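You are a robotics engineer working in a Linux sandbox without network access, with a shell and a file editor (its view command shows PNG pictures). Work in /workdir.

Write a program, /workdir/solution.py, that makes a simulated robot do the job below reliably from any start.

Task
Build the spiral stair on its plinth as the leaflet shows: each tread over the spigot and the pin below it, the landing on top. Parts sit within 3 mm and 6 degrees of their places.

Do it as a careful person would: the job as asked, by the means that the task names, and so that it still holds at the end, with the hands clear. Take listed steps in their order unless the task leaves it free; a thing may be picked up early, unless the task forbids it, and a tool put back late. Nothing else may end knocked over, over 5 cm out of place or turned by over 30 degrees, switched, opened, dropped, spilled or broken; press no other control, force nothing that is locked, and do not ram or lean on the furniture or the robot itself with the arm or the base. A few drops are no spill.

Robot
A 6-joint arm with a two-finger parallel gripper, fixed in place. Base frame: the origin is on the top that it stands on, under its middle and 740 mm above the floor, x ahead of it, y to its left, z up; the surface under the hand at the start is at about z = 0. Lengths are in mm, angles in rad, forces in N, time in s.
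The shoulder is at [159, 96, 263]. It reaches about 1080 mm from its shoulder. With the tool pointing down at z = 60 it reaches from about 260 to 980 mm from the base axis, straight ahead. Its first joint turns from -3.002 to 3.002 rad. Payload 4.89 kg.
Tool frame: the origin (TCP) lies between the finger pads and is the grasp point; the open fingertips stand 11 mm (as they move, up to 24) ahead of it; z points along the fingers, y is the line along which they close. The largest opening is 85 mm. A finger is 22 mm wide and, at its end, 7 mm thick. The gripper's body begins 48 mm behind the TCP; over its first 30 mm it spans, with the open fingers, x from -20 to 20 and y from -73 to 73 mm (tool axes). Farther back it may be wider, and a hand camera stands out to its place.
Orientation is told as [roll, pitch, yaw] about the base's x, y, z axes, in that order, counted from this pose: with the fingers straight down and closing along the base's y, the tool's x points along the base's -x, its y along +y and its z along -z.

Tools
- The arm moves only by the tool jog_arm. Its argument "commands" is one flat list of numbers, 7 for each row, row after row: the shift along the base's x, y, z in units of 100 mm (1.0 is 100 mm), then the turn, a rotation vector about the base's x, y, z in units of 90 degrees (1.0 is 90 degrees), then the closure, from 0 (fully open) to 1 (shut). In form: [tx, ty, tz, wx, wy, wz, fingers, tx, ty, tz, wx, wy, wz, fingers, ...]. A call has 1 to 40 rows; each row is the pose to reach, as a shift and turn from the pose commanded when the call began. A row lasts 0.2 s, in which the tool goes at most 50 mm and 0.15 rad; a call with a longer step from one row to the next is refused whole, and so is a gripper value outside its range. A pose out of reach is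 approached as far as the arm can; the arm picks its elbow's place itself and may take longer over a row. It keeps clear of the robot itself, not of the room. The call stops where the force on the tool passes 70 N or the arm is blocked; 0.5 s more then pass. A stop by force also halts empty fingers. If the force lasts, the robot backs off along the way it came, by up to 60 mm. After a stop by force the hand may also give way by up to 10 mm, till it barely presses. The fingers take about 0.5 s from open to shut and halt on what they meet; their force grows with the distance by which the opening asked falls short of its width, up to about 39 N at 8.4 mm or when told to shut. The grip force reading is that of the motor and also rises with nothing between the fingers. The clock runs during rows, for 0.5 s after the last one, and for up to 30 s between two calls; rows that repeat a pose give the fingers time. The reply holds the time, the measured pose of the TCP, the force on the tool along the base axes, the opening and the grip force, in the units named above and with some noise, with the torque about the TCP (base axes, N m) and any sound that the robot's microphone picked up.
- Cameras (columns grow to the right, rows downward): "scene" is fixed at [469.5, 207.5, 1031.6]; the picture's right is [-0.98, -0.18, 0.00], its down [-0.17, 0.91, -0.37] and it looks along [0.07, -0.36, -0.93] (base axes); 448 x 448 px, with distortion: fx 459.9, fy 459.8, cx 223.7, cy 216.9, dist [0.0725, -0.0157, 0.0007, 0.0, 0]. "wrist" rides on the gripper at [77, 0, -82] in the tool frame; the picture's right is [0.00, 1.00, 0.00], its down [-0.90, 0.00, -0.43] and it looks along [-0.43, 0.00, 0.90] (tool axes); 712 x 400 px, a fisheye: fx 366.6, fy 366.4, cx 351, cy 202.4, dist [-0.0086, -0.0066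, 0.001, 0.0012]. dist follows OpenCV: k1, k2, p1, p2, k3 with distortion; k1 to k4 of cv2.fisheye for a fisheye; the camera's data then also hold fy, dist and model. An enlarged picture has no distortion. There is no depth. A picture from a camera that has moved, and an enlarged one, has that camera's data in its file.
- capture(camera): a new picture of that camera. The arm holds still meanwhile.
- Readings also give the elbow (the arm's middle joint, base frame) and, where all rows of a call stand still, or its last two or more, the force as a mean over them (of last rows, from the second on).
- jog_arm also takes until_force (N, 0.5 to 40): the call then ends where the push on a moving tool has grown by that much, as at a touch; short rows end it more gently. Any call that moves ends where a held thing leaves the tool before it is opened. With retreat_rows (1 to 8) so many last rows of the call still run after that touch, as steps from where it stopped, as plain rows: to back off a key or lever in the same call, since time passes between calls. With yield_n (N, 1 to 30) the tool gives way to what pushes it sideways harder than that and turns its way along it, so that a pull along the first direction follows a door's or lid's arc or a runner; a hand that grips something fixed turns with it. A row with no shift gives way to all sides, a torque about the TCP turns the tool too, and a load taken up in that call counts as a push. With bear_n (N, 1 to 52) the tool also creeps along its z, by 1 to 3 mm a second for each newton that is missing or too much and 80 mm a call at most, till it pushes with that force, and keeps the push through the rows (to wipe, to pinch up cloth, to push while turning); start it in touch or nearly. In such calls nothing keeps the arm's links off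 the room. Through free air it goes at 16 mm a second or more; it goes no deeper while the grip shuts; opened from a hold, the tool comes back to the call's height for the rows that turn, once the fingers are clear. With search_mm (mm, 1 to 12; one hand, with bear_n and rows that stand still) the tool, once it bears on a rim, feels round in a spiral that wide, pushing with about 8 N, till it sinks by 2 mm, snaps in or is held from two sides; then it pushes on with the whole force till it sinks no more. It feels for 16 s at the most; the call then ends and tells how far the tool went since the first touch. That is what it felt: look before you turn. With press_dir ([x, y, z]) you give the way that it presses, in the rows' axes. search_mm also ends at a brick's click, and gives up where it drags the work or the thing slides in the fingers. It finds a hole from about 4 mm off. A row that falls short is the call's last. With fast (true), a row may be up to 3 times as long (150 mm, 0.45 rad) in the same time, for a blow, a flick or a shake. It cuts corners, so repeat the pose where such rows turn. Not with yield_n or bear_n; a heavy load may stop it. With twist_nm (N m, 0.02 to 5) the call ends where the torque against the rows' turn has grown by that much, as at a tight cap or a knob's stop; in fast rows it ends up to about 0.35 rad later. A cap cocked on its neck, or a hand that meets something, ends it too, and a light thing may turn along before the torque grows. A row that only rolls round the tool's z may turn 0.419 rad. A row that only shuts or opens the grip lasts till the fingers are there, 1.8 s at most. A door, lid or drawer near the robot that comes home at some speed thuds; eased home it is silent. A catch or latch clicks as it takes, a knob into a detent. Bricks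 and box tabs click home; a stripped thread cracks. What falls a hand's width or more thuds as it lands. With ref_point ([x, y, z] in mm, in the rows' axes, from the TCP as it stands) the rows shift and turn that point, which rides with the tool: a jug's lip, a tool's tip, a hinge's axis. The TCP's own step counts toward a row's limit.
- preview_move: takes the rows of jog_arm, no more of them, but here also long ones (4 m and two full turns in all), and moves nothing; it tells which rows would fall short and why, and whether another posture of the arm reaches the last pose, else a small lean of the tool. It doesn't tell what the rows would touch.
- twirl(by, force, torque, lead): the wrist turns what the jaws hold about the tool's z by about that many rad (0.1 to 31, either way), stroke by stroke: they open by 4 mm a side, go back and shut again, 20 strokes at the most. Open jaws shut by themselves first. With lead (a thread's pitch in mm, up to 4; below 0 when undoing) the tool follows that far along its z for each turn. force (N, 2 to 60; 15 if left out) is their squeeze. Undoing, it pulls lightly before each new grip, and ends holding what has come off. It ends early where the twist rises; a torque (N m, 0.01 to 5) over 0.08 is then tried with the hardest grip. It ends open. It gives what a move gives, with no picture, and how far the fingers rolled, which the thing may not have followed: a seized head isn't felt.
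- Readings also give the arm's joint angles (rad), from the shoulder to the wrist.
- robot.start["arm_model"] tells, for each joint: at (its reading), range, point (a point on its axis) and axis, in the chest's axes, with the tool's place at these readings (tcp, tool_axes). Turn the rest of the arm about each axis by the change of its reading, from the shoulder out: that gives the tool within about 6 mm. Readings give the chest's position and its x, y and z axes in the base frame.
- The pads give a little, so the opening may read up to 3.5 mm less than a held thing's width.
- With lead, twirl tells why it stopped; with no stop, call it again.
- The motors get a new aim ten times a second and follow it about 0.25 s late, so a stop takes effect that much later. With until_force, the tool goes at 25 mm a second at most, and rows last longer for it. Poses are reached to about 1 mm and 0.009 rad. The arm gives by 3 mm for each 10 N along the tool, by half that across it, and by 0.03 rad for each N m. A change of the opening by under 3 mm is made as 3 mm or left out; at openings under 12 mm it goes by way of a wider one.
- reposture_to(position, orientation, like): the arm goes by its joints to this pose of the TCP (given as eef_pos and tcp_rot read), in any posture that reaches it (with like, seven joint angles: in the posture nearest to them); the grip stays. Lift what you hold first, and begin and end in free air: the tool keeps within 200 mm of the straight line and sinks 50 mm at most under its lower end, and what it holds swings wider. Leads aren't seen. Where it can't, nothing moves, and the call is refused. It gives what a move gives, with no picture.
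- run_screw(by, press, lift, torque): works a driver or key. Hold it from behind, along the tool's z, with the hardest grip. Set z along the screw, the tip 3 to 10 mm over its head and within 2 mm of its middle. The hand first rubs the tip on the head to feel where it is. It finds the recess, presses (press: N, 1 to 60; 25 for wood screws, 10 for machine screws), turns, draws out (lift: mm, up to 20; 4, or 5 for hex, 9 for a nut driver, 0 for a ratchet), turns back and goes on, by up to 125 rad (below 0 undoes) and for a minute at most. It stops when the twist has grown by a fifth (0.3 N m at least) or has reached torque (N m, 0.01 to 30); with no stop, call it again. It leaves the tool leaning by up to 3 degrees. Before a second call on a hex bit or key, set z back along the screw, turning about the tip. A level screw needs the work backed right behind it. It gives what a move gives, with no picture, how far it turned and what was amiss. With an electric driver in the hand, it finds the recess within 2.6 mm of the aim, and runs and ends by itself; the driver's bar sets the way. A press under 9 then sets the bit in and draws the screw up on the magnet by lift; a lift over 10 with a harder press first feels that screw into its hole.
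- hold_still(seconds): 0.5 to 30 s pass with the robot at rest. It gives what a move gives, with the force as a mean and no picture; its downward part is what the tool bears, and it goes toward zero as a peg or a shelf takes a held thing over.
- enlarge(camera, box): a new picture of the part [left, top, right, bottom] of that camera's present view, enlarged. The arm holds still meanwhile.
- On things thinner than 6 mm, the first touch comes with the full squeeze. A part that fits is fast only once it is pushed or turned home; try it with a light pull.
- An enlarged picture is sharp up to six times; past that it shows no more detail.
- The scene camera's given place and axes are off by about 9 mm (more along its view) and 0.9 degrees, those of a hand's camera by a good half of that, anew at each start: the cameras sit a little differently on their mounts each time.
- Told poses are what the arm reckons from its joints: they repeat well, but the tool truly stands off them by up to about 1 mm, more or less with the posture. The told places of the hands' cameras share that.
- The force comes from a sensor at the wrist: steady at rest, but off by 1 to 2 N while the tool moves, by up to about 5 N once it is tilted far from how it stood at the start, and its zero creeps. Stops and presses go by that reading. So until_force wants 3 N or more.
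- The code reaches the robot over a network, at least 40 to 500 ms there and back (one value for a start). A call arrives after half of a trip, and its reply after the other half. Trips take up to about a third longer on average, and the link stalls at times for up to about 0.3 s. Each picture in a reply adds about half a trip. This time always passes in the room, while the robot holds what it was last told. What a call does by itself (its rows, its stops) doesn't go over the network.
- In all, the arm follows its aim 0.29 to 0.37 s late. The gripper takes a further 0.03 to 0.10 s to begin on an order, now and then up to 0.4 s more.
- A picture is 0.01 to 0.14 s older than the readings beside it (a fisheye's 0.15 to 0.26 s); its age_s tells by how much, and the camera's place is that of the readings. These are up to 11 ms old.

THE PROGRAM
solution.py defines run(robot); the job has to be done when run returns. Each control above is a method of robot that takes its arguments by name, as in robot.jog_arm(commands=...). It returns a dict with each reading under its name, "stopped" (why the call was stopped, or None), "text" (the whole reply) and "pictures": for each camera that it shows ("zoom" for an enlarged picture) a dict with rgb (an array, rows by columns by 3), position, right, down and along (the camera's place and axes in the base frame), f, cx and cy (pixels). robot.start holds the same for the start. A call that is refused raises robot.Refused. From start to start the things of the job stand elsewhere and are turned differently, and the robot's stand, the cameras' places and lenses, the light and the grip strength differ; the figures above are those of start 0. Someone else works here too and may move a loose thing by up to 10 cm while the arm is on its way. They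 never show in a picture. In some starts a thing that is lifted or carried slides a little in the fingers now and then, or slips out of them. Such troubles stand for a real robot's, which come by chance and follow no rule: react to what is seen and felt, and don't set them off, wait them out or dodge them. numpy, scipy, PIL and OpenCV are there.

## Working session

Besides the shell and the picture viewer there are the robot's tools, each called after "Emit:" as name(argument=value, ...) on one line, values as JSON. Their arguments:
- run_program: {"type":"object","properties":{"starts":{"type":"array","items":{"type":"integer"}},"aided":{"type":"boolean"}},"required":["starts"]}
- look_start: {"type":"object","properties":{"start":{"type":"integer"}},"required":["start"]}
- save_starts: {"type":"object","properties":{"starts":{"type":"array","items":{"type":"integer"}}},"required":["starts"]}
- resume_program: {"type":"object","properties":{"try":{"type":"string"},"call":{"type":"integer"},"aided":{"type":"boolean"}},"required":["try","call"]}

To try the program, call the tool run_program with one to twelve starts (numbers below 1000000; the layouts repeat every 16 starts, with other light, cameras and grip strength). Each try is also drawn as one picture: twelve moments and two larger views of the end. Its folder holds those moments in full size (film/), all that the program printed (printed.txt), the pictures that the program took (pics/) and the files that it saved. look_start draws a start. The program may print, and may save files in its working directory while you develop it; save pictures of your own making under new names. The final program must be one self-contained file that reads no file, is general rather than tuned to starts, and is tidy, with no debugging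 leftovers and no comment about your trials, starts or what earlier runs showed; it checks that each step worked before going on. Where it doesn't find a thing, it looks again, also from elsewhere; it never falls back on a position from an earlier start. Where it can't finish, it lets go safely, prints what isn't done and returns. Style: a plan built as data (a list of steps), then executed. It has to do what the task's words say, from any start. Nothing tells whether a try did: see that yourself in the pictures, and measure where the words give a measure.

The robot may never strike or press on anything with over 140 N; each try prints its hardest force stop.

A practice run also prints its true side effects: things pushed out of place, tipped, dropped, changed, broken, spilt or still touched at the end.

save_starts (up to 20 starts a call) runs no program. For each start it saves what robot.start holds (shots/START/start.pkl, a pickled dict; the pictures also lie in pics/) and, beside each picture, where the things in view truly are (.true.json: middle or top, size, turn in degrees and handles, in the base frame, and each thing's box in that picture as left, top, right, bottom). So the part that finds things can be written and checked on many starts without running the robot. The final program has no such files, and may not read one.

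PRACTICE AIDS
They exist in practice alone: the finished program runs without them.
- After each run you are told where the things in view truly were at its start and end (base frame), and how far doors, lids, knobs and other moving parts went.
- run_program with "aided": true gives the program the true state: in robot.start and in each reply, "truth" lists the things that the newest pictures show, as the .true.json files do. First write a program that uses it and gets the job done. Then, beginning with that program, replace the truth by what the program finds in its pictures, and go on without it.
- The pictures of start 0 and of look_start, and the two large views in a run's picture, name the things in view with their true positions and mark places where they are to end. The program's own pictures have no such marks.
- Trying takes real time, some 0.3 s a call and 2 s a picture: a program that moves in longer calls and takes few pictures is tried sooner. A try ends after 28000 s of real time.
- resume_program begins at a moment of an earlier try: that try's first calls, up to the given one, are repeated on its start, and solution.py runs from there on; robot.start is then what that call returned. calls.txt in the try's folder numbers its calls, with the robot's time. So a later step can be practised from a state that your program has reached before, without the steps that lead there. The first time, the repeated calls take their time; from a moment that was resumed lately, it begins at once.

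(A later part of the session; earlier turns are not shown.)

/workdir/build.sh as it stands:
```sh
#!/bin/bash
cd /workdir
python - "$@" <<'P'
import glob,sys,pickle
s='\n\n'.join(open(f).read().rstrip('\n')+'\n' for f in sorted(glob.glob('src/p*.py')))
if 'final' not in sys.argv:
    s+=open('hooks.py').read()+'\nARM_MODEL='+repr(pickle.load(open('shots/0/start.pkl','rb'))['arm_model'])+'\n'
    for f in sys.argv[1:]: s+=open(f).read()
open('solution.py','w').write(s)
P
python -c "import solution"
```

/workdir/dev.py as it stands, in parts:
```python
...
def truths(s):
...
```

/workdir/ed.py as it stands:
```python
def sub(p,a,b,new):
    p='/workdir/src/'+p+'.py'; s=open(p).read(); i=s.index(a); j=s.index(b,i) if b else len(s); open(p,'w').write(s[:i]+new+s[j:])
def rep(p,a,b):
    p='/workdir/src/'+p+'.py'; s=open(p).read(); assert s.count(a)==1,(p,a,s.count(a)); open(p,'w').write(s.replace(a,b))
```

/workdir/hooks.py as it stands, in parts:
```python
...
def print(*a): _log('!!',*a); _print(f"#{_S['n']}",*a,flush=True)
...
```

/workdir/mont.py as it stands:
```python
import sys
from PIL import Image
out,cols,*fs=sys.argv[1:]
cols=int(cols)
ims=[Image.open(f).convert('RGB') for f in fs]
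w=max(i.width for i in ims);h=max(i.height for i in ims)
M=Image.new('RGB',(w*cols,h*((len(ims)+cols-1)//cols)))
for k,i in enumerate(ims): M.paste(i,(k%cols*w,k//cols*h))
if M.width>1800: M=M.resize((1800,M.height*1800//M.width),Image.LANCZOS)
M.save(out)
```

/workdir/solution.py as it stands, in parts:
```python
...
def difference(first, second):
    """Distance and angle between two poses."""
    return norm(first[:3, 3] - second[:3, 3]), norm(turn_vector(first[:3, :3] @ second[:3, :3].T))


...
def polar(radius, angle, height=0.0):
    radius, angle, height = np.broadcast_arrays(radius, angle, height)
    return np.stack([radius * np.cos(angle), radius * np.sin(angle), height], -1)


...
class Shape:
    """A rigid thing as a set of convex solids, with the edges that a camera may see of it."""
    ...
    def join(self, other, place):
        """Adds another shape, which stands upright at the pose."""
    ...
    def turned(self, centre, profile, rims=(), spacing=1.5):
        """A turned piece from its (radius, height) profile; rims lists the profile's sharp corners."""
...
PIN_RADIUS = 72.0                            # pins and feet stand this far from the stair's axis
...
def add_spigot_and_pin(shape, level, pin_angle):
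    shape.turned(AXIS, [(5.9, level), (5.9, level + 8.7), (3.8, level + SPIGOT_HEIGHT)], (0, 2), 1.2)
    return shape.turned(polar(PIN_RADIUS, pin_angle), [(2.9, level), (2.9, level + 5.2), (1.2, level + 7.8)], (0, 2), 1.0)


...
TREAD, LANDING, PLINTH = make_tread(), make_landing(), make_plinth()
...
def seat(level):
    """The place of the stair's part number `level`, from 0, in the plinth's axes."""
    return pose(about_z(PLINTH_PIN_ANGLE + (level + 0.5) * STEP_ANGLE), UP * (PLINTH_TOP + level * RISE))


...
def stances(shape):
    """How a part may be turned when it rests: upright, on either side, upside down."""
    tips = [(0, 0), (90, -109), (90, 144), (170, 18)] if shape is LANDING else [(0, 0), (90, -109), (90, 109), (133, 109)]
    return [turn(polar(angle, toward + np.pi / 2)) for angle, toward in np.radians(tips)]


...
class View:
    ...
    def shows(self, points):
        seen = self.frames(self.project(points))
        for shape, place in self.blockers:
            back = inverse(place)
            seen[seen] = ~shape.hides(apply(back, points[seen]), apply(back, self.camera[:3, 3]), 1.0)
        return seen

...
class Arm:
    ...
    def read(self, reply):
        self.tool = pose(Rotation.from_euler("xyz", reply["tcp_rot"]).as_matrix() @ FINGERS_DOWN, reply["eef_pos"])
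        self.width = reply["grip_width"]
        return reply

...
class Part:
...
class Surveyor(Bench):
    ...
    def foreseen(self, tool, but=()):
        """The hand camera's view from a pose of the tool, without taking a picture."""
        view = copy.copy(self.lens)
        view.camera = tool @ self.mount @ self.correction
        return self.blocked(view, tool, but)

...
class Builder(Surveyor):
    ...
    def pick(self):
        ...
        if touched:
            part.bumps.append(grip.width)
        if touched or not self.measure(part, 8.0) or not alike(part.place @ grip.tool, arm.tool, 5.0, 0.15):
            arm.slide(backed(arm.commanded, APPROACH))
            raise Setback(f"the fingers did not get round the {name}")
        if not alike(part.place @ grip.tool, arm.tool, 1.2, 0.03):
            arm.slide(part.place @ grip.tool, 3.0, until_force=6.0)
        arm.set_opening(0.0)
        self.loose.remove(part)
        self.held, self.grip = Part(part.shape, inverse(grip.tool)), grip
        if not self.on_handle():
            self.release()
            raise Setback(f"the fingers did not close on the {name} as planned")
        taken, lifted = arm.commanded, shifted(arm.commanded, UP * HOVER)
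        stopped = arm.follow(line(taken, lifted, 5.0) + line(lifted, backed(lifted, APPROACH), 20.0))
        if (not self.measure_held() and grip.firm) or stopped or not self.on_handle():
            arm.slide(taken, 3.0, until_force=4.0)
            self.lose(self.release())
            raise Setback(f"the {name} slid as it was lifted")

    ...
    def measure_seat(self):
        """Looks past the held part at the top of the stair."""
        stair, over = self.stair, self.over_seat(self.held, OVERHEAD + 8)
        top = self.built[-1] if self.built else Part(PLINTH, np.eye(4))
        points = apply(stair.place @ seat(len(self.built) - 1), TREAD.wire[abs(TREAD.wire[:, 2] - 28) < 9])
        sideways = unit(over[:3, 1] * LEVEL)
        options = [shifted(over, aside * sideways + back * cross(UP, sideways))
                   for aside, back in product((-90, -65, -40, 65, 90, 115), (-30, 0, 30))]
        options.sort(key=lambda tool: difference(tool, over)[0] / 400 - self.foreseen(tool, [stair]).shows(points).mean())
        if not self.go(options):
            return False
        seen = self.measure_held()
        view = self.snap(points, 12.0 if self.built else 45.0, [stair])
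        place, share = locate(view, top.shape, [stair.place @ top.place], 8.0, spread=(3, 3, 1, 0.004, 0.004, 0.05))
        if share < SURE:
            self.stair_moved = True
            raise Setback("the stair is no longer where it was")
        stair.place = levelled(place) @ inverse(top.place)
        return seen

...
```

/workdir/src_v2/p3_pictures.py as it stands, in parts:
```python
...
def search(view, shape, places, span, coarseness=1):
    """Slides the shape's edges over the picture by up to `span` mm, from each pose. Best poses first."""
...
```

Emit:
run_program(starts=[0,6,13,15], aided=true)

```text
start 0: the program ran to its end; ended at 469 s after 238 calls; force stops 0; side effects: none; picture: runs/021_start0/film.png
truly, at the start (base frame, mm): stair plinth middle [502.0, -277.0, 17.0], turned -171.0 degrees; stair tread middle [735.0, -262.0, 46.0], turned -3.0 degrees; stair tread middle [782.0, -28.0, 38.0], turned 80.0 degrees; stair tread middle [842.0, -388.0, 46.0], turned -28.0 degrees; stair tread middle [323.0, -187.0, 46.0], turned -85.0 degrees; stair tread middle [202.0, -187.0, 46.0], turned -92.0 degrees; stair landing middle [221.0, -344.0, 52.0], turned 86.0 degrees; leaflet middle [514.0, -512.0, 133.0], turned -178.0 degrees; tread board middle [752.0, -257.0, 4.0], turned -179.0 degrees; landing board middle [265.0, -260.0, 4.0], turned 180.0 degrees
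truly, at the end (base frame, mm): stair plinth middle [502.0, -277.0, 17.0], turned -171.0 degrees; stair tread middle [468.0, -267.0, 84.0], turned 164.0 degrees; stair tread middle [471.0, -294.0, 108.0], turned -151.0 degrees; stair tread middle [493.0, -311.0, 132.0], turned -106.0 degrees; stair tread middle [485.0, -246.0, 60.0], turned 120.0 degrees; stair tread middle [520.0, -308.0, 156.0], turned -61.0 degrees; stair landing middle [738.0, -104.0, 44.0], turned 150.0 degrees; tread board middle [752.0, -257.0, 4.0], turned -179.0 degrees
#49 TEST belief moved
#53 fit tread 1: the stair is no longer where it was
#104 TEST belief moved
#108 fit tread 3: the stair is no longer where it was
#161 TEST belief moved
#184 fit tread 5: the stair is no longer where it was
#216 fit the landing: TEST give up
#222 fit the landing: TEST give up
#228 fit the landing: TEST give up
#238 Not done: fit the landing; check the stair
#238 END built 5 calls 238 real 428 cpu 46

start 6: the program ran to its end; ended at 407 s after 231 calls; force stops 0; side effects: none; picture: runs/021_start6/film.png
truly, at the start (base frame, mm): stair plinth middle [261.0, -543.0, 17.0], turned -79.0 degrees; stair tread middle [249.0, -183.0, 46.0], turned 98.0 degrees; stair tread middle [229.0, -357.0, 46.0], turned -8.0 degrees; stair tread middle [368.0, -328.0, 46.0], turned 165.0 degrees; stair tread middle [231.0, -742.0, 46.0], turned 1.0 degrees; stair tread middle [223.0, -863.0, 46.0], turned -6.0 degrees; stair landing middle [359.0, -840.0, 52.0], turned -178.0 degrees; pear bowl blank middle [630.0, -85.0, 21.0], turned -171.0 degrees; leaflet middle [550.0, -540.0, 133.0], turned -90.0 degrees; tread board middle [304.0, -301.0, 4.0], turned -92.0 degrees; oak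 bowl blank middle [615.0, 35.0, 17.0], turned -126.0 degrees
truly, at the end (base frame, mm): stair plinth middle [261.0, -543.0, 17.0], turned -79.0 degrees; stair tread middle [292.0, -525.0, 156.0], turned 30.0 degrees; stair tread middle [230.0, -561.0, 60.0], turned -149.0 degrees; stair tread middle [279.0, -573.0, 108.0], turned -60.0 degrees; stair tread middle [252.0, -577.0, 84.0], turned -104.0 degrees; stair tread middle [295.0, -552.0, 132.0], turned -15.0 degrees; stair landing middle [333.0, -217.0, 52.0], turned 119.0 degrees; tread board middle [304.0, -301.0, 4.0], turned -92.0 degrees; pear bowl blank middle [630.0, -85.0, 21.0], turned -171.0 degrees; leaflet middle [550.0, -540.0, 133.0], turned -90.0 degrees; oak bowl blank middle [615.0, 35.0, 17.0], turned -126.0 degrees
#43 TEST belief moved
#48 fit tread 1: the stair is no longer where it was
#103 TEST belief moved
#125 fit tread 3: the stair is no longer where it was
#174 TEST belief moved
#178 fit tread 5: the stair is no longer where it was
#210 fit the landing: TEST give up
#216 fit the landing: TEST give up
#222 fit the landing: TEST give up
#231 Not done: fit the landing; check the stair
#231 END built 5 calls 231 real 400 cpu 42

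start 13: the program ran to its end; ended at 485 s after 227 calls; force stops 0; side effects: none; picture: runs/021_start13/film.png
truly, at the start (base frame, mm): stair plinth middle [582.0, -169.0, 17.0], turned -43.0 degrees; stair tread middle [278.0, 1.0, 46.0], turned 78.0 degrees; stair tread middle [399.0, -99.0, 46.0], turned 42.0 degrees; stair tread middle [415.0, 81.0, 46.0], turned -85.0 degrees; stair tread middle [682.0, -346.0, 46.0], turned 50.0 degrees; stair tread middle [768.0, -432.0, 46.0], turned 43.0 degrees; stair landing middle [888.0, -293.0, 52.0], turned -119.0 degrees; tread board middle [405.0, -6.0, 4.0], turned -42.0 degrees; leaflet middle [771.0, 7.0, 133.0], turned -45.0 degrees; pear bowl blank middle [506.0, 385.0, 21.0], turned -126.0 degrees
truly, at the end (base frame, mm): stair plinth middle [582.0, -169.0, 17.0], turned -43.0 degrees; stair tread middle [595.0, -137.0, 156.0], turned 66.0 degrees; stair tread middle [568.0, -202.0, 60.0], turned -113.0 degrees; stair tread middle [614.0, -184.0, 108.0], turned -23.0 degrees; stair tread middle [594.0, -202.0, 84.0], turned -68.0 degrees; stair tread middle [614.0, -157.0, 132.0], turned 21.0 degrees; stair landing middle [646.0, -454.0, 40.0], turned 130.0 degrees; landing board middle [774.0, -336.0, 4.0], turned -45.0 degrees
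#49 TEST belief moved
#54 fit tread 1: the stair is no longer where it was
#76 fit tread 2: the tread is no longer where it was
#114 TEST belief moved
#119 fit tread 3: the stair is no longer where it was
#169 TEST belief moved
#173 fit tread 5: the stair is no longer where it was
#206 fit the landing: TEST give up
#212 fit the landing: TEST give up
#218 fit the landing: TEST give up
#227 Not done: fit the landing; check the stair
#227 END built 5 calls 227 real 454 cpu 59

start 15: the program ran to its end; ended at 507 s after 248 calls; force stops 0; side effects: none; picture: runs/021_start15/film.png
truly, at the start (base frame, mm): stair plinth middle [511.0, -269.0, 17.0], turned 172.0 degrees; stair tread middle [817.0, -187.0, 46.0], turned -90.0 degrees; stair tread middle [738.0, 5.0, 38.0], turned 87.0 degrees; stair tread middle [839.0, -331.0, 46.0], turned -15.0 degrees; stair tread middle [323.0, -187.0, 46.0], turned -85.0 degrees; stair tread middle [202.0, -187.0, 46.0], turned -92.0 degrees; stair landing middle [238.0, -309.0, 52.0], turned 94.0 degrees
truly, at the end (base frame, mm): stair plinth middle [511.0, -269.0, 17.0], turned 172.0 degrees; stair tread middle [481.0, -250.0, 84.0], turned 147.0 degrees; stair tread middle [492.0, -300.0, 132.0], turned -123.0 degrees; stair tread middle [477.0, -277.0, 108.0], turned -168.0 degrees; stair tread middle [504.0, -235.0, 60.0], turned 102.0 degrees; stair tread middle [519.0, -305.0, 156.0], turned -78.0 degrees; stair landing middle [750.0, -104.0, 50.0], turned 147.0 degrees; tread board middle [755.0, -260.0, 4.0], turned 180.0 degrees
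#47 TEST belief moved
#52 fit tread 1: the stair is no longer where it was
#104 TEST belief moved
#109 fit tread 3: the stair is no longer where it was
#118 fit tread 3: the stair is no longer where it was
#170 TEST belief moved
#194 fit tread 5: the stair is no longer where it was
#226 fit the landing: TEST give up
#232 fit the landing: TEST give up
#238 fit the landing: TEST give up
#248 Not done: fit the landing; check the stair
#248 END built 5 calls 248 real 450 cpu 47
```

```bash
cd /workdir && python - <<'E'
import re,glob
import numpy as np
from dev import truths
for d in sorted(glob.glob('runs/018_*')+glob.glob('runs/020_*')+glob.glob('runs/019_*')):
    s=int(d.split('start')[1]); py=[t for t in truths(s) if t['name']=='stair plinth'][0]['yaw']
    out={}
    for l in open(d+'/log.txt'):
        m=re.search(r'measure_seat \[(\S+) (\S+) (\S+)\] yaw (\S+)',l)
        if m:
            lv=round((float(m[3])-22)/24); out[lv]=(float(m[4])-(py-70+45*lv)+180)%360-180
    print(d[5:],[round(v,1) for v in out.values()])
E
```

```text
018_start10 [-0.7, -0.6, -0.5, -0.4, -0.3, -0.5]
018_start11 [-0.2, -0.3, -0.2, -0.1, -0.1, -0.1]
018_start15 [0.2, 0.2, -0.2, -0.1, -0.7, -0.9]
018_start2 [0.1, 0.3, 0.1, 0.0, 0.3, -0.6]
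018_start27 [-0.4, -0.5, -0.6, -0.6, -0.5, -1.0]
018_start9 [0.0, -0.2, -0.2, -0.1, -0.1, -0.2]
019_start16 [0.5, 0.3, 0.1, 0.2, -0.1, -0.5]
019_start19 [0.7, 0.3, 0.5, 0.6, 0.6, -0.1]
019_start20 [0.3, 0.0, 0.0, -0.2, 1.2, 1.2]
019_start23 [-0.1, -0.2, -0.4, -0.6, -0.5, -0.3]
019_start24 [0.1, 0.0, -0.1, -0.1, -0.2, -0.5]
019_start26 [-0.4, -0.2, -0.1, 0.1, -0.2, -0.4]
019_start28 [0.1, -0.3, -0.3, -0.4, -0.2, -0.2]
019_start29 [0.4, 0.3, 0.5]
020_start17 [0.2, 0.0, -0.3, -0.4, -0.4, 0.1]
020_start18 [0.2, 0.5, 0.4, 0.3, 0.5, 0.9]
020_start21 [0.5, 0.5, 0.2, 0.1, 0.0, -0.5]
020_start22 [-0.3, -0.3, -0.3, 0.8, 0.7, 0.6]
020_start23 [-0.1, -0.3, -0.4, -0.6]
020_start25 [0.0, -0.1, -0.3, -0.1, -0.2, -0.3]
020_start29 [0.3, 0.2, 0.1, 0.2, 0.4, 0.4]
020_start30 [-0.1, 0.0, 0.0, 0.0, -0.4, 0.1]
```

```bash
cd /workdir && tail -32 runs/020_start18/log.txt | cut -c1-260
```

```text
#276 !! fit the landing: TEST DROP
#279 !! fit the landing: a landing is not to be found
#281   jog 661.0 [417.4, -310.9, 197.0] F [0.4, 1.2, 0.0] w 85.1 []
#285   fit098 landing share 0.91 n 497 [365.1 -226.2 8.1] yaw 174.6 lean 0.0 moved 11.0 cpu 0.2
#285 find_parts  cpu 1.5
#287 approach [365.1 -226.2 8.1] yaw 174.6 lean 0.0 grip w14 cost 0.0 [0.0 0.0 53.4] yaw 15.0 lean 180.0 cpu 0.2
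#288   fit099 landing share 0.92 n 378 [366.2 -226.7 7.9] yaw 174.6 lean 0.2 moved 1.2 cpu 0.1
#290   jog 678.4 [366.1, -227.1, 61.7] F [-0.2, 1.0, 0.1] w 30.4 []
#291   fit100 landing share 0.84 n 411 [366.0 -226.6 8.2] yaw 174.7 lean 0.1 moved 0.3 cpu 0.1
#294   fit101 landing share 0.84 n 319 [366.8 -226.9 109.9] yaw 174.1 lean 0.0 moved 0.3 cpu 0.2
#294 measure_held off [ 0.  -0.2 -0.2] [-0.3  0.  -0.8] w 14.1 cpu 0.2
#294 pick  cpu 0.7
#298   fit102 landing share 0.87 n 318 [554.1 -156.1 222.5] yaw -24.3 lean 0.6 moved 0.5 cpu 0.1
#298 measure_held off [-0.1  0.3  0.1] [ 0.1  0.2 -0.7] w 14.1 cpu 0.2
#299   fit103 tread share 0.80 n 355 [511.2 -239.8 118.5] yaw -69.1 lean 0.1 moved 1.4 cpu 0.2
#299 measure_seat [511.2 -239.8 142.5] yaw -24.1 lean 0.0 cpu 0.5
#301   jog 699.0 [511.1, -240.3, 213.2] F [-0.1, 0.0, -1.5] w 14.1 []
#302   fit104 landing share 0.89 n 319 [511.6 -240.1 160.1] yaw -24.2 lean 0.4 moved 0.2 cpu 0.2
#302 measure_held off [-0.   0.2  0. ] [ 0.   0.1 -0.7] w 14.1 cpu 0.2
#304   jog 704.6 [511.3, -240.8, 195.8] F [-2.1, 0.4, 7.1] w 14.1 []
#308   fit105 landing share 0.91 n 383 [510.4 -240.1 142.4] yaw -21.8 lean 0.1 moved 1.3 cpu 0.2
#308 set_on_stair  cpu 0.4
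#312   fit106 stair share 0.64 n 1549 [510.9 -242.0 -0.3] yaw 92.5 lean 0.7 moved 104.3 cpu 2.1
#313   fit107 tread share 0.89 n 122 [511.1 -240.1 21.8] yaw 111.1 lean 0.1 moved 0.5 cpu 0.1
#313   fit108 tread share 0.85 n 134 [510.7 -240.2 45.8] yaw 156.3 lean 0.1 moved 0.1 cpu 0.1
#313   fit109 tread share 0.84 n 139 [510.7 -240.5 69.9] yaw -158.6 lean 0.2 moved 0.3 cpu 0.1
#313   fit110 tread share 0.81 n 140 [510.8 -240.4 93.8] yaw -112.9 lean 0.2 moved 0.3 cpu 0.2
#313   fit111 tread share 0.90 n 175 [510.5 -240.1 118.0] yaw -67.5 lean 0.3 moved 0.2 cpu 0.1
#313   fit112 landing share 0.90 n 564 [510.5 -240.3 141.9] yaw -21.8 lean 0.1 moved 0.2 cpu 0.1
#313 check_stair  cpu 3.5
#313 !! The stair is built.
#313 !! END built 6 calls 313 real 919 cpu 352
```

```bash
cd /workdir && ./build.sh final && awk 'length>120{print FILENAME":"FNR": "length}' src/*.py; python -m pyflakes solution.py 2>&1 | head; python - <<'E'
import ast,re,collections
s=open('/workdir/solution.py').read(); t=ast.parse(s)
names=set()
for n in ast.walk(t):
    if isinstance(n,(ast.FunctionDef,ast.ClassDef)): names.add(n.name)
    if isinstance(n,ast.Name) and isinstance(n.ctx,ast.Store): names.add(n.id)
    if isinstance(n,ast.Attribute) and isinstance(n.ctx,ast.Store): names.add(n.attr)
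    if isinstance(n,ast.alias): names.add(n.asname or n.name)
    if isinstance(n,ast.arg): names.add(n.arg)
c=collections.Counter(re.findall(r'\w+',s))
print('used once:',[n for n in names if c[n]<2]); print(len(s.splitlines()))
E
grep -n "#" solution.py | grep -v "# ----" | cut -c1-150 | head -60; grep -nE "open\(|pickle|truth|TEST|start[0-9]" solution.py
```

```text
src/p2_kit.py:15: 122
src/p2_kit.py:77: 122
src/p8_job.py:194: 122
src/p8_job.py:238: 122
python3.13: No module named pyflakes
used once: ['run']
1523
25:LEVEL = np.array([1.0, 1.0, 0.0])            # a factor that takes the height out of a vector
124:        self.solids = []                     # bounding planes, and centre and radius of a ball around
125:        self.wire = np.zeros((0, 3))         # points along the solids' edges
126:        self.creases = np.zeros((0, 6))      # point, direction
127:        self.flanks = np.zeros((0, 5))       # point on an upright axis, radius, slope
228:RISE = 24.0                                  # height of a hub
229:PIN_RADIUS = 72.0                            # pins and feet stand this far from the stair's axis
230:STEP_ANGLE = np.radians(45.0)                # from a tread's foot to its pin
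234:BOARD_TOP = 8.0                              # the parts are laid out on boards, or lie beside them
281:# The leaflet stands on a sloping card; its origin is the middle of the lower edge, with x pointing backward.
285:WALL_BEHIND_LEAFLET = 200.0                  # from the leaflet's lower edge
286:POST = np.array([-45.0, -185.0, 0.0])        # stands on the robot's own base plate
353:        self.blockers = []                   # (shape, pose) of things that stand in the way
545:CELL, MAP_HEIGHT = 5.0, 21.0                 # a map of the bench, at about the height of the plates
618:SPIN_LIMIT = 2.97                            # of the last joint
619:ELBOW_SPAN = (158.0, 808.0)                  # usable distances from the shoulder to the forearm's end
620:ELBOW_REAR = 165.0                           # the elbow stays over the stand, as a wall may be right behind it
621:POST_ROOM = (128.0, 60.0)                    # from the stand's post to the middles of upper arm and forearm
646:        self.rear = np.array([-1.0, 0.0, 0.0])           # the way to where a wall may be
769:APPROACH = 85.0                              # length of the straight way into and out of a grip
770:MOST_LEAN = np.radians(58.0)                 # of the tool near the bench
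771:MOST_ROCK = np.radians(33.0)                 # a part let go at this tilt still rocks onto its base
773:# A place at which a part can be held: its pose in the part's axes, its width, how far past it the fingertips may
774:# go, the tool's possible swivels about its z, its cost, and whether it is firm enough to set the part on the stair.
796:        self.firm = handle.firm and askew <= 45 and abs(pitch) <= 32     # and the part is in the camera's view
797:        self.tool = self.tool_for(handle.depths[1], 0.0)                 # in the part's axes
844:SURE = 0.55                                  # share of a thing's edges that a picture must bear out
845:CERTAIN = 0.72                               # at this share no better fit is looked for
852:        self.bumps = []                      # widths of the handles on the way to which a finger met something
871:        self.stair = None                    # the plinth with what is built on it, as one part
872:        self.built = []                      # parts on the stair, placed in the plinth's axes
874:        self.held = None                     # placed in the tool's axes
963:        self.correction = np.eye(4)          # of the hand camera's told pose
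964:        self.scene_shift = np.zeros(3)       # and of the scene camera's
965:        self.last_seen = []                  # spots at which lost parts were
1091:        self.stair_moved = True              # till the views agree
1192:HOVER = 17.0                                 # a part this high over its seat is just clear of the spigot
1193:OVERHEAD = 72.0                              # and this high it is clear of the balusters
1194:MOST_HANDLINGS = 7                           # times that parts are taken in one attempt at a step
1195:MOST_BUMPS = 3                               # after so many, another handle is taken
1197:# What is tried with a part, in turn: to seat it (None) or to park it in one of its stances, and with what margin.
1206:        self.tried = []                      # poses of the tool at which parts were to be taken or parked
```

```bash
cd /workdir && python - <<'E'
from ed import *
rep('p2_kit',"""    return shape.turned(polar(PIN_RADIUS, pin_angle), [(2.9, level), (2.9, level + 5.2), (1.2, level + 7.8)], (0, 2), 1.0)
""","""    pin = [(2.9, level), (2.9, level + 5.2), (1.2, level + 7.8)]
    return shape.turned(polar(PIN_RADIUS, pin_angle), pin, (0, 2), 1.0)
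""")
rep('p2_kit',"""    tips = [(0, 0), (90, -109), (90, 144), (170, 18)] if shape is LANDING else [(0, 0), (90, -109), (90, 109), (133, 109)]
""","""    tips = [(0, 0), (90, -109)] + ([(90, 144), (170, 18)] if shape is LANDING else [(90, 109), (133, 109)])
""")
rep('p8_job',"""        options.sort(key=lambda tool: difference(tool, over)[0] / 400 - self.foreseen(tool, [stair]).shows(points).mean())
""","""        options.sort(key=lambda tool: difference(tool, over)[0] / 400
                     - self.foreseen(tool, [stair]).shows(points).mean())
""")
rep('p8_job',"""                self.loose.remove(part)
                self.built.append(Part(part.shape, seat(len(self.built))))
                self.stair.shape = Shape("stair").join(self.stair.shape, np.eye(4)).join(part.shape, self.built[-1].place)
""","""                place = seat(len(self.built))
                self.loose.remove(part)
                self.built.append(Part(part.shape, place))
                self.stair.shape = Shape("stair").join(self.stair.shape, np.eye(4)).join(part.shape, place)
""")
E
./build.sh final && awk 'length>120{print FILENAME":"FNR": "length}' solution.py; tail -22 solution.py; rm -rf src_v3; cp -r src src_v3; md5sum solution.py
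```

```text
                if dead_ends == MOST_DEAD_ENDS:
                    break
        return False


Step = namedtuple("Step", "name action arguments attempts")
PLAN = [Step("find the plinth", Builder.find_plinth, (), 3),
        Step("calibrate the cameras", Builder.calibrate, (), 4),
        Step("find the treads and the landing", Builder.find_parts, (), 3),
        *[Step(f"fit tread {level + 1}", Builder.add_part, (level,), 20) for level in range(5)],
        Step("fit the landing", Builder.add_part, (5,), 20),
        Step("check the stair", Builder.check_stair, (), 3)]


def run(robot):
    builder = Builder(robot)
    for number, step in enumerate(PLAN):
        if not builder.carry_out(step):
            builder.let_go()
            print("Not done:", "; ".join(step.name for step in PLAN[number:]))
            return
    print("The stair is built.")
5ac86a92421770c76e746d67e0b24675  solution.py
```

Emit:
run_program(starts=[1600,1601,1602,1603,1604,1605,1606,1607], aided=false)

```text
start 1600: the program ran to its end; ended at 383 s after 209 calls; force stops 0; side effects: none; picture: runs/022_start1600/film.png
truly, at the start (base frame, mm): stair plinth middle [502.0, -277.0, 17.0], turned -171.0 degrees; stair tread middle [735.0, -262.0, 46.0], turned -3.0 degrees; stair tread middle [782.0, -28.0, 38.0], turned 80.0 degrees; stair tread middle [842.0, -388.0, 46.0], turned -28.0 degrees; stair tread middle [323.0, -187.0, 46.0], turned -85.0 degrees; stair tread middle [202.0, -187.0, 46.0], turned -92.0 degrees; stair landing middle [221.0, -344.0, 52.0], turned 86.0 degrees; landing board middle [265.0, -260.0, 4.0], turned 180.0 degrees
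truly, at the end (base frame, mm): stair plinth middle [502.0, -277.0, 17.0], turned -171.0 degrees; stair tread middle [468.0, -267.0, 84.0], turned 164.0 degrees; stair tread middle [471.0, -295.0, 108.0], turned -151.0 degrees; stair tread middle [492.0, -312.0, 132.0], turned -106.0 degrees; stair tread middle [485.0, -246.0, 60.0], turned 119.0 degrees; stair tread middle [520.0, -309.0, 156.0], turned -61.0 degrees; stair landing middle [542.0, -270.0, 186.0], turned -16.0 degrees; leaflet middle [514.0, -512.0, 133.0], turned -178.0 degrees; landing board middle [265.0, -260.0, 4.0], turned 180.0 degrees; tread board middle [752.0, -257.0, 4.0], turned -179.0 degrees
fit tread 1: the tread is no longer where it was
The stair is built.

start 1601: the program ran to its end; ended at 387 s after 206 calls; force stops 0; side effects: none; picture: runs/022_start1601/film.png
truly, at the start (base frame, mm): stair plinth middle [493.0, -247.0, 17.0], turned -180.0 degrees; stair tread middle [825.0, -171.0, 46.0], turned 107.0 degrees; stair tread middle [696.0, -187.0, 46.0], turned -96.0 degrees; stair tread middle [805.0, -321.0, 46.0], turned -132.0 degrees; stair tread middle [324.0, -180.0, 46.0], turned -86.0 degrees; stair tread middle [203.0, -177.0, 46.0], turned -93.0 degrees; stair landing middle [260.0, -328.0, 52.0], turned 165.0 degrees; leaflet middle [512.0, -505.0, 133.0], turned -180.0 degrees; landing board middle [265.0, -251.0, 4.0], turned 179.0 degrees
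truly, at the end (base frame, mm): stair plinth middle [493.0, -247.0, 17.0], turned -180.0 degrees; stair tread middle [478.0, -280.0, 132.0], turned -115.0 degrees; stair tread middle [461.0, -233.0, 84.0], turned 155.0 degrees; stair tread middle [460.0, -260.0, 108.0], turned -160.0 degrees; stair tread middle [481.0, -214.0, 60.0], turned 110.0 degrees; stair tread middle [505.0, -281.0, 156.0], turned -71.0 degrees; stair landing middle [533.0, -247.0, 186.0], turned -25.0 degrees; leaflet middle [512.0, -505.0, 133.0], turned -180.0 degrees; landing board middle [265.0, -251.0, 4.0], turned 179.0 degrees; tread board middle [755.0, -260.0, 4.0], turned 180.0 degrees
fit tread 2: the tread is no longer where it was
The stair is built.

start 1602: the program ran to its end; ended at 450 s after 200 calls; force stops 0; side effects: none; picture: runs/022_start1602/film.png
truly, at the start (base frame, mm): stair plinth middle [510.0, -240.0, 17.0], turned 180.0 degrees; stair tread middle [870.0, -165.0, 46.0], turned 40.0 degrees; stair tread middle [670.0, -126.0, 38.0], turned -122.0 degrees; stair tread middle [783.0, -343.0, 46.0], turned -4.0 degrees; stair tread middle [332.0, -213.0, 46.0], turned -21.0 degrees; stair tread middle [202.0, -188.0, 46.0], turned -92.0 degrees; stair landing middle [187.0, -397.0, 52.0], turned 172.0 degrees; landing board middle [265.0, -260.0, 4.0], turned 180.0 degrees; leaflet middle [523.0, -507.0, 133.0], turned 179.0 degrees; lime spindle blank middle [50.0, -563.0, 23.0], turned 101.0 degrees
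truly, at the end (base frame, mm): stair plinth middle [510.0, -240.0, 17.0], turned -180.0 degrees; stair tread middle [496.0, -272.0, 132.0], turned -115.0 degrees; stair tread middle [478.0, -225.0, 84.0], turned 156.0 degrees; stair tread middle [477.0, -252.0, 108.0], turned -159.0 degrees; stair tread middle [498.0, -207.0, 60.0], turned 110.0 degrees; stair tread middle [523.0, -272.0, 156.0], turned -69.0 degrees; stair landing middle [550.0, -237.0, 186.0], turned -24.0 degrees; leaflet middle [523.0, -507.0, 133.0], turned 179.0 degrees; landing board middle [265.0, -260.0, 4.0], turned -180.0 degrees; tread board middle [755.0, -260.0, 4.0], turned -180.0 degrees
The stair is built.

start 1603: the program ran to its end; ended at 462 s after 236 calls; force stops 0; side effects: none; picture: runs/022_start1603/film.png
truly, at the start (base frame, mm): stair plinth middle [305.0, -542.0, 17.0], turned -90.0 degrees; stair tread middle [230.0, -212.0, 46.0], turned 154.0 degrees; stair tread middle [129.0, -375.0, 38.0], turned -88.0 degrees; stair tread middle [352.0, -247.0, 46.0], turned -91.0 degrees; stair tread middle [238.0, -727.0, 46.0], turned 5.0 degrees; stair tread middle [238.0, -848.0, 46.0], turned -2.0 degrees; stair landing middle [380.0, -863.0, 52.0], turned 12.0 degrees; landing board middle [310.0, -785.0, 4.0], turned -90.0 degrees; leaflet middle [563.0, -579.0, 133.0], turned -90.0 degrees
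truly, at the end (base frame, mm): stair plinth middle [305.0, -542.0, 17.0], turned -90.0 degrees; stair tread middle [318.0, -575.0, 108.0], turned -69.0 degrees; stair tread middle [338.0, -556.0, 132.0], turned -24.0 degrees; stair tread middle [290.0, -574.0, 84.0], turned -114.0 degrees; stair tread middle [272.0, -554.0, 60.0], turned -159.0 degrees; stair tread middle [338.0, -529.0, 156.0], turned 21.0 degrees; stair landing middle [303.0, -502.0, 186.0], turned 66.0 degrees; leaflet middle [563.0, -579.0, 133.0], turned -90.0 degrees; landing board middle [310.0, -785.0, 4.0], turned -90.0 degrees; tread board middle [292.0, -295.0, 4.0], turned -89.0 degrees
fit tread 2: the tread is no longer where it was
fit tread 3: stopped in row 7: the held thing left the tool; the commanded pose is now the measured one
fit tread 5: stopped in row 26: the held thing left the tool; the commanded pose is now the measured one
The stair is built.

start 1604: the program ran to its end; ended at 464 s after 204 calls; force stops 0; side effects: none; picture: runs/022_start1604/film.png
truly, at the start (base frame, mm): stair plinth middle [255.0, -528.0, 17.0], turned 177.0 degrees; stair tread middle [266.0, -223.0, 46.0], turned -42.0 degrees; stair tread middle [149.0, -368.0, 38.0], turned -92.0 degrees; stair tread middle [421.0, -232.0, 46.0], turned -65.0 degrees; stair tread middle [233.0, -725.0, 46.0], turned 1.0 degrees; stair tread middle [224.0, -846.0, 46.0], turned -6.0 degrees; stair landing middle [377.0, -753.0, 52.0], turned 169.0 degrees; leaflet middle [561.0, -577.0, 133.0], turned -90.0 degrees; tread board middle [310.0, -295.0, 4.0], turned -90.0 degrees; landing board middle [301.0, -788.0, 4.0], turned -94.0 degrees
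truly, at the end (base frame, mm): stair plinth middle [255.0, -528.0, 17.0], turned 177.0 degrees; stair tread middle [266.0, -562.0, 156.0], turned -73.0 degrees; stair tread middle [224.0, -512.0, 84.0], turned 152.0 degrees; stair tread middle [239.0, -559.0, 132.0], turned -118.0 degrees; stair tread middle [245.0, -494.0, 60.0], turned 107.0 degrees; stair tread middle [221.0, -539.0, 108.0], turned -163.0 degrees; stair landing middle [295.0, -528.0, 186.0], turned -28.0 degrees; leaflet middle [561.0, -577.0, 133.0], turned -90.0 degrees; tread board middle [310.0, -295.0, 4.0], turned -90.0 degrees; landing board middle [301.0, -788.0, 4.0], turned -94.0 degrees
The stair is built.

start 1605: the program ran to its end; ended at 349 s after 193 calls; force stops 0; side effects: none; picture: runs/022_start1605/film.png
truly, at the start (base frame, mm): stair plinth middle [509.0, -183.0, 17.0], turned 173.0 degrees; stair tread middle [812.0, -114.0, 46.0], turned -87.0 degrees; stair tread middle [711.0, -36.0, 43.0], turned -171.0 degrees; stair tread middle [752.0, -252.0, 46.0], turned -173.0 degrees; stair tread middle [320.0, -134.0, 46.0], turned -88.0 degrees; stair tread middle [200.0, -129.0, 46.0], turned -93.0 degrees; stair landing middle [199.0, -278.0, 52.0], turned 165.0 degrees; tread board middle [754.0, -189.0, 4.0], turned -177.0 degrees; leaflet middle [512.0, -456.0, 133.0], turned -179.0 degrees; landing board middle [258.0, -204.0, 4.0], turned 177.0 degrees
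truly, at the end (base frame, mm): stair plinth middle [509.0, -183.0, 17.0], turned 173.0 degrees; stair tread middle [476.0, -191.0, 108.0], turned -167.0 degrees; stair tread middle [491.0, -213.0, 132.0], turned -122.0 degrees; stair tread middle [502.0, -149.0, 60.0], turned 103.0 degrees; stair tread middle [480.0, -165.0, 84.0], turned 148.0 degrees; stair tread middle [518.0, -218.0, 156.0], turned -78.0 degrees; stair landing middle [549.0, -187.0, 186.0], turned -33.0 degrees; leaflet middle [512.0, -456.0, 133.0], turned -179.0 degrees; landing board middle [258.0, -204.0, 4.0], turned 177.0 degrees; tread board middle [754.0, -190.0, 4.0], turned -177.0 degrees
The stair is built.

start 1606: the program ran to its end; ended at 433 s after 190 calls; force stops 0; side effects: none; picture: runs/022_start1606/film.png
truly, at the start (base frame, mm): stair plinth middle [261.0, -543.0, 17.0], turned -79.0 degrees; stair tread middle [249.0, -183.0, 46.0], turned 98.0 degrees; stair tread middle [229.0, -357.0, 46.0], turned -8.0 degrees; stair tread middle [368.0, -328.0, 46.0], turned 165.0 degrees; stair tread middle [231.0, -742.0, 46.0], turned 1.0 degrees; stair tread middle [223.0, -863.0, 46.0], turned -6.0 degrees; stair landing middle [359.0, -840.0, 52.0], turned -178.0 degrees; tread board middle [304.0, -301.0, 4.0], turned -92.0 degrees; landing board middle [299.0, -805.0, 4.0], turned -94.0 degrees; leaflet middle [550.0, -540.0, 133.0], turned -90.0 degrees
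truly, at the end (base frame, mm): stair plinth middle [261.0, -543.0, 17.0], turned -79.0 degrees; stair tread middle [291.0, -526.0, 156.0], turned 30.0 degrees; stair tread middle [230.0, -561.0, 60.0], turned -149.0 degrees; stair tread middle [278.0, -574.0, 108.0], turned -60.0 degrees; stair tread middle [251.0, -578.0, 84.0], turned -105.0 degrees; stair tread middle [294.0, -553.0, 132.0], turned -15.0 degrees; stair landing middle [252.0, -505.0, 186.0], turned 75.0 degrees; leaflet middle [536.0, -477.0, 133.0], turned -90.0 degrees; tread board middle [301.0, -299.0, 4.0], turned -91.0 degrees; landing board middle [297.0, -803.0, 4.0], turned -93.0 degrees
find the treads and the landing: the arm fell short
find the treads and the landing: the arm fell short
The stair is built.

start 1607: the program ran to its end; ended at 431 s after 234 calls; force stops 0; side effects: none; picture: runs/022_start1607/film.png
truly, at the start (base frame, mm): stair plinth middle [503.0, -263.0, 17.0], turned 171.0 degrees; stair tread middle [720.0, -191.0, 46.0], turned 169.0 degrees; stair tread middle [716.0, -4.0, 38.0], turned 174.0 degrees; stair tread middle [848.0, -175.0, 46.0], turned -5.0 degrees; stair tread middle [323.0, -187.0, 46.0], turned -85.0 degrees; stair tread middle [202.0, -187.0, 46.0], turned -92.0 degrees; stair landing middle [184.0, -328.0, 52.0], turned -167.0 degrees
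truly, at the end (base frame, mm): stair plinth middle [503.0, -263.0, 17.0], turned 171.0 degrees; stair tread middle [484.0, -293.0, 132.0], turned -125.0 degrees; stair tread middle [475.0, -243.0, 84.0], turned 146.0 degrees; stair tread middle [469.0, -270.0, 108.0], turned -170.0 degrees; stair tread middle [497.0, -228.0, 60.0], turned 101.0 degrees; stair tread middle [511.0, -299.0, 156.0], turned -80.0 degrees; stair landing middle [544.0, -269.0, 186.0], turned -35.0 degrees; leaflet middle [502.0, -510.0, 133.0], turned 180.0 degrees; landing board middle [265.0, -260.0, 4.0], turned -180.0 degrees; tread board middle [755.0, -260.0, 4.0], turned -180.0 degrees
fit tread 2: the tread has left the fingers
The stair is built.
```

View /workdir/runs/022_start1606/film.png

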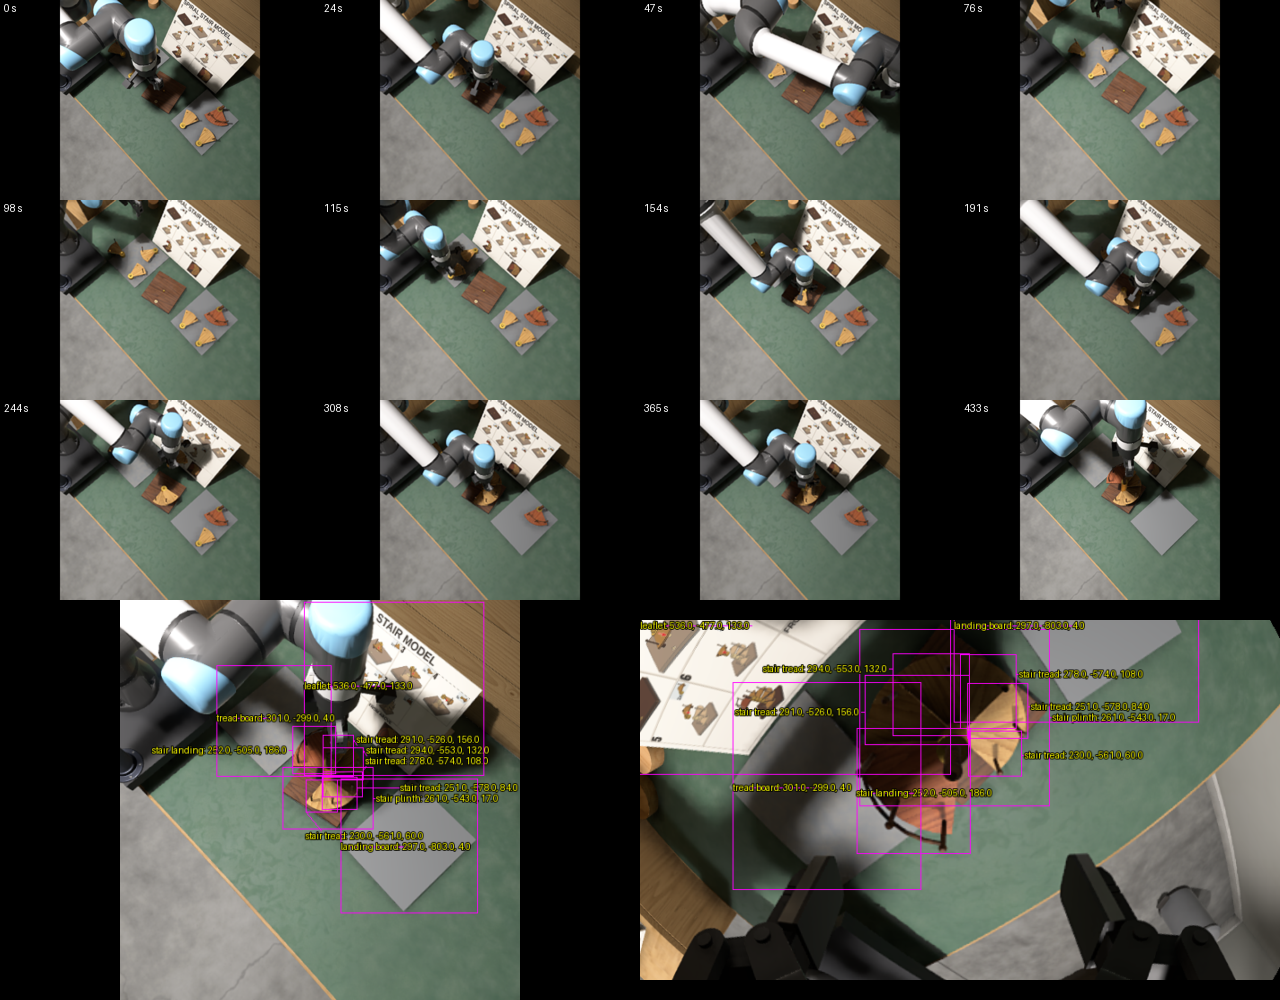

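```bash
cd /workdir && R=runs/022_start1606; ls $R; cat $R/printed.txt; head -75 $R/calls.txt | awk '{printf "%s:%s:%s ",$1,$2,$4}'; echo; ls $R/pics | grep png | head -50 | tr '\n' ' '
```

```text
calls.txt
film
film.png
pics
printed.txt
solution.py
find the treads and the landing: the arm fell short
find the treads and the landing: the arm fell short
The stair is built.
1:0.3:capture 2:0.9:capture 3:3.5:preview_move 4:8.2:jog_arm 5:8.7:preview_move 6:11.8:jog_arm 7:12.2:enlarge 8:13.5:preview_move 9:16.2:jog_arm 10:16.8:enlarge 11:17.4:capture 12:18.3:preview_move 13:23.6:jog_arm 14:24.1:enlarge 15:24.7:capture 16:25.6:preview_move 17:32.4:jog_arm 18:34.4:jog_arm 19:34.8:enlarge 20:35.6:capture 21:41.5:capture 22:42.3:preview_move 23:47.4:jog_arm 24:47.9:capture 25:48.6:enlarge 26:49.5:enlarge 27:51.0:enlarge 28:52.5:enlarge 29:59.8:preview_move 30:65.7:jog_arm 31:66.2:capture 32:67.0:enlarge 33:68.4:enlarge 34:70.2:enlarge 35:76.1:enlarge 36:81.5:preview_move 37:87.0:jog_arm 38:88.6:jog_arm 39:90.2:hold_still 40:90.6:capture 41:91.4:preview_move 42:97.5:jog_arm 43:99.3:jog_arm 44:100.8:hold_still 45:101.2:capture 46:102.1:preview_move 47:104.5:jog_arm 48:105.0:capture 49:105.8:enlarge 50:107.6:preview_move 51:112.7:jog_arm 52:113.1:enlarge 53:115.1:jog_arm 54:119.8:jog_arm 55:120.3:enlarge 56:122.6:jog_arm 57:125.7:jog_arm 58:126.1:enlarge 59:128.2:preview_move 60:134.9:jog_arm 61:137.6:jog_arm 62:138.1:enlarge 63:138.9:enlarge 64:141.1:jog_arm 65:144.5:jog_arm 66:145.0:enlarge 67:146.9:jog_arm 68:151.1:jog_arm 69:153.8:jog_arm 70:156.3:jog_arm 71:158.2:jog_arm 72:158.7:enlarge 73:159.9:preview_move 74:166.8:jog_arm 75:169.2:jog_arm 
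000_scene.png 000_wrist.png 001_scene.png 002_wrist.png 008_zoom.png 012_zoom.png 013_wrist.png 017_zoom.png 018_wrist.png 023_zoom.png 024_wrist.png 025_scene.png 029_wrist.png 030_zoom.png 031_zoom.png 032_zoom.png 033_zoom.png 039_wrist.png 040_zoom.png 041_zoom.png 042_zoom.png 043_zoom.png 051_scene.png 057_scene.png 060_wrist.png 061_zoom.png 065_zoom.png 069_zoom.png 073_zoom.png 078_zoom.png 079_zoom.png 083_zoom.png 090_zoom.png 095_zoom.png 099_zoom.png 102_zoom.png 107_zoom.png 108_zoom.png 112_zoom.png 119_zoom.png 122_zoom.png 126_zoom.png 129_zoom.png 134_zoom.png 135_zoom.png 138_zoom.png 145_zoom.png 149_zoom.png 152_zoom.png 155_zoom.png 
```

```bash
cd /workdir && R=runs/022_start1606; python mont.py /tmp/m1606.png 3 $R/film/03_76s.png $R/pics/051_scene.png $R/pics/057_scene.png $R/pics/029_wrist.png $R/pics/039_wrist.png $R/pics/060_wrist.png; for f in 029 039 060; do python -c "
import json;d=json.load(open('$R/pics/${f}_wrist.json'));print(d['position'],d['along'])"; done
cp solution.py final_v3.py
cat > solution.py <<'E'
def run(robot):
    print(robot.start['text'])
    r = robot.capture(camera='scene')
    print([(t['name'], t['centre'], t['yaw']) for t in r['truth'] if 'stair' not in t['name']])
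E
```

```text
[450.1, -755.7, 375.6] [-0.3348, -0.2764, -0.9008]
[447.1, -228.0, 375.3] [-0.2164, -0.3774, -0.9004]
[485.7, -165.8, 300.9] [-0.4272, 0.0019, -0.9041]
```

View /tmp/m1606.png

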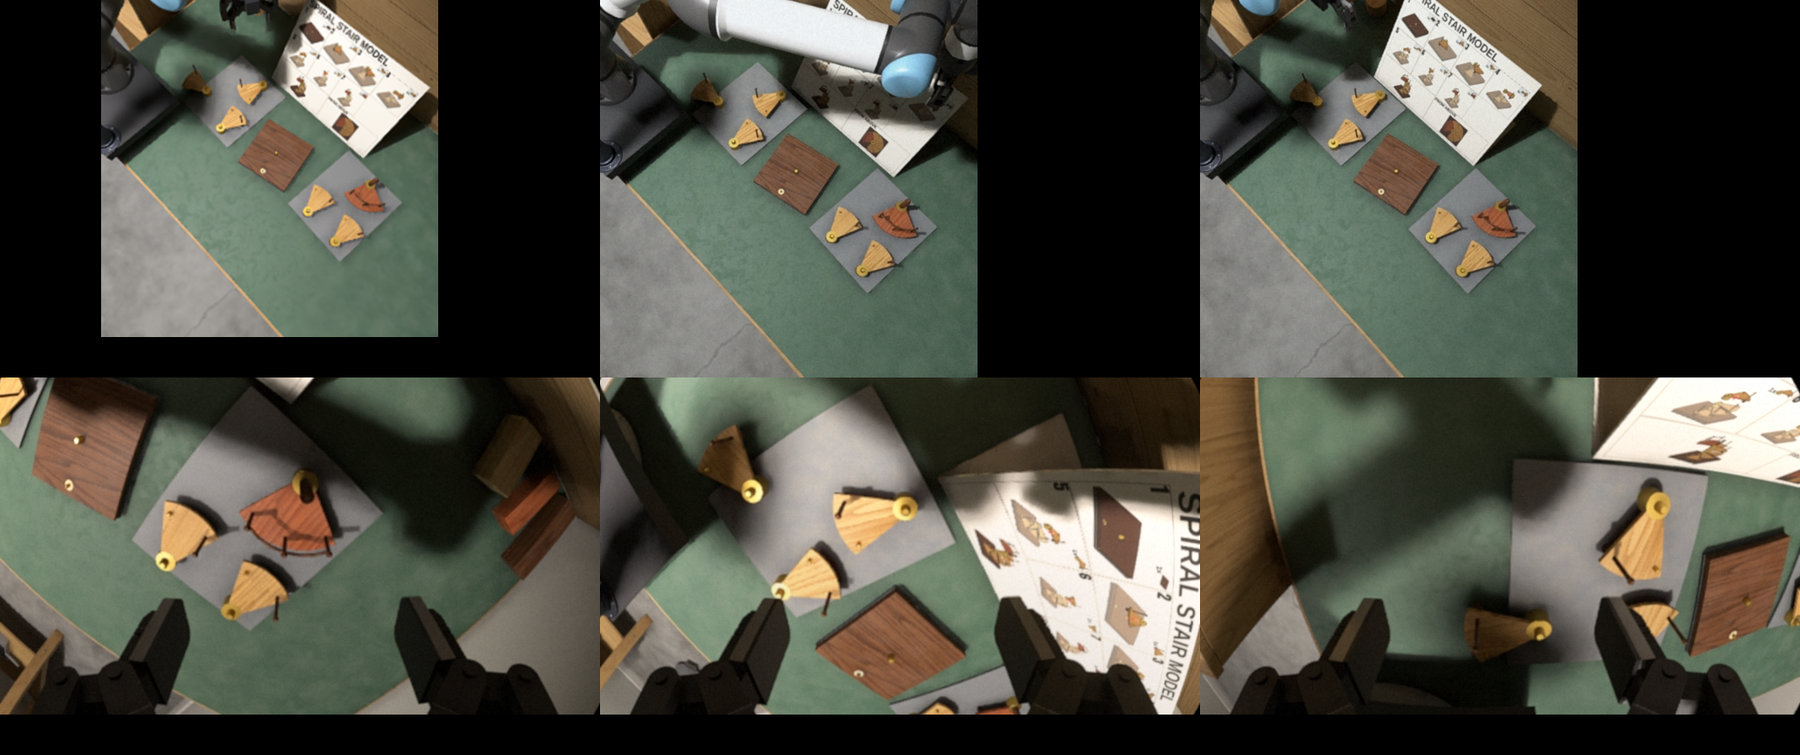

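Emit:
resume_program(try="022_start1606", call=37, aided=true)

```text
start 1606: the program ran to its end; ended at 88 s after 1 calls; force stops 0; side effects: stair leaflet is still touched; picture: runs/023_start1606/film.png
truly, at the start (base frame, mm): stair plinth middle [261.0, -543.0, 17.0], turned -79.0 degrees; stair tread middle [249.0, -183.0, 46.0], turned 98.0 degrees; stair tread middle [229.0, -357.0, 46.0], turned -8.0 degrees; stair tread middle [368.0, -328.0, 46.0], turned 165.0 degrees; stair tread middle [231.0, -742.0, 46.0], turned 1.0 degrees; stair tread middle [223.0, -863.0, 46.0], turned -6.0 degrees; stair landing middle [359.0, -840.0, 52.0], turned -178.0 degrees; tread board middle [304.0, -301.0, 4.0], turned -92.0 degrees; landing board middle [299.0, -805.0, 4.0], turned -94.0 degrees; leaflet middle [550.0, -540.0, 133.0], turned -90.0 degrees
truly, at the end (base frame, mm): stair plinth middle [261.0, -543.0, 17.0], turned -79.0 degrees; stair tread middle [249.0, -183.0, 46.0], turned 98.0 degrees; stair tread middle [229.0, -357.0, 46.0], turned -8.0 degrees; stair tread middle [368.0, -328.0, 46.0], turned 165.0 degrees; stair tread middle [231.0, -742.0, 46.0], turned 1.0 degrees; stair tread middle [223.0, -863.0, 46.0], turned -6.0 degrees; stair landing middle [359.0, -840.0, 52.0], turned -178.0 degrees; leaflet middle [550.0, -540.0, 133.0], turned -90.0 degrees; landing board middle [299.0, -805.0, 4.0], turned -94.0 degrees; lime spindle blank middle [613.0, -1000.0, 23.0], turned -169.0 degrees
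clock: 87.0
eef_pos: [572.9, -677.1, 272.2]
tcp_rot: [0.023, -0.007, -1.046]
ft_force: [5.8, 4.4, 18.2]
mean force: [5.4, 4.2, 17.44]
wrist_torque: [0.58, -0.69, -0.04]
grip_width: 86.8
finger_force: 3.9
joint angles: [-1.087, 0.946, 0.0, 0.62, 1.571, 1.546, -0.042]
elbow: [225.9, -301.9, 512.0]
joints allow a turn about the tool's z of: [2.967, -2.967]
chest position: [-0.1, 0.3, 263.0]
chest axes: [[1.0, 0.0, 0.0003], [0.0, 1.0, -0.0004], [-0.0003, 0.0004, 1.0]]
[('leaflet', [550.0, -540.0, 133.0], -90.0), ('landing board', [299.0, -805.0, 4.0], -94.0), ('lime spindle blank', [613.0, -1000.0, 23.0], -169.0)]
```

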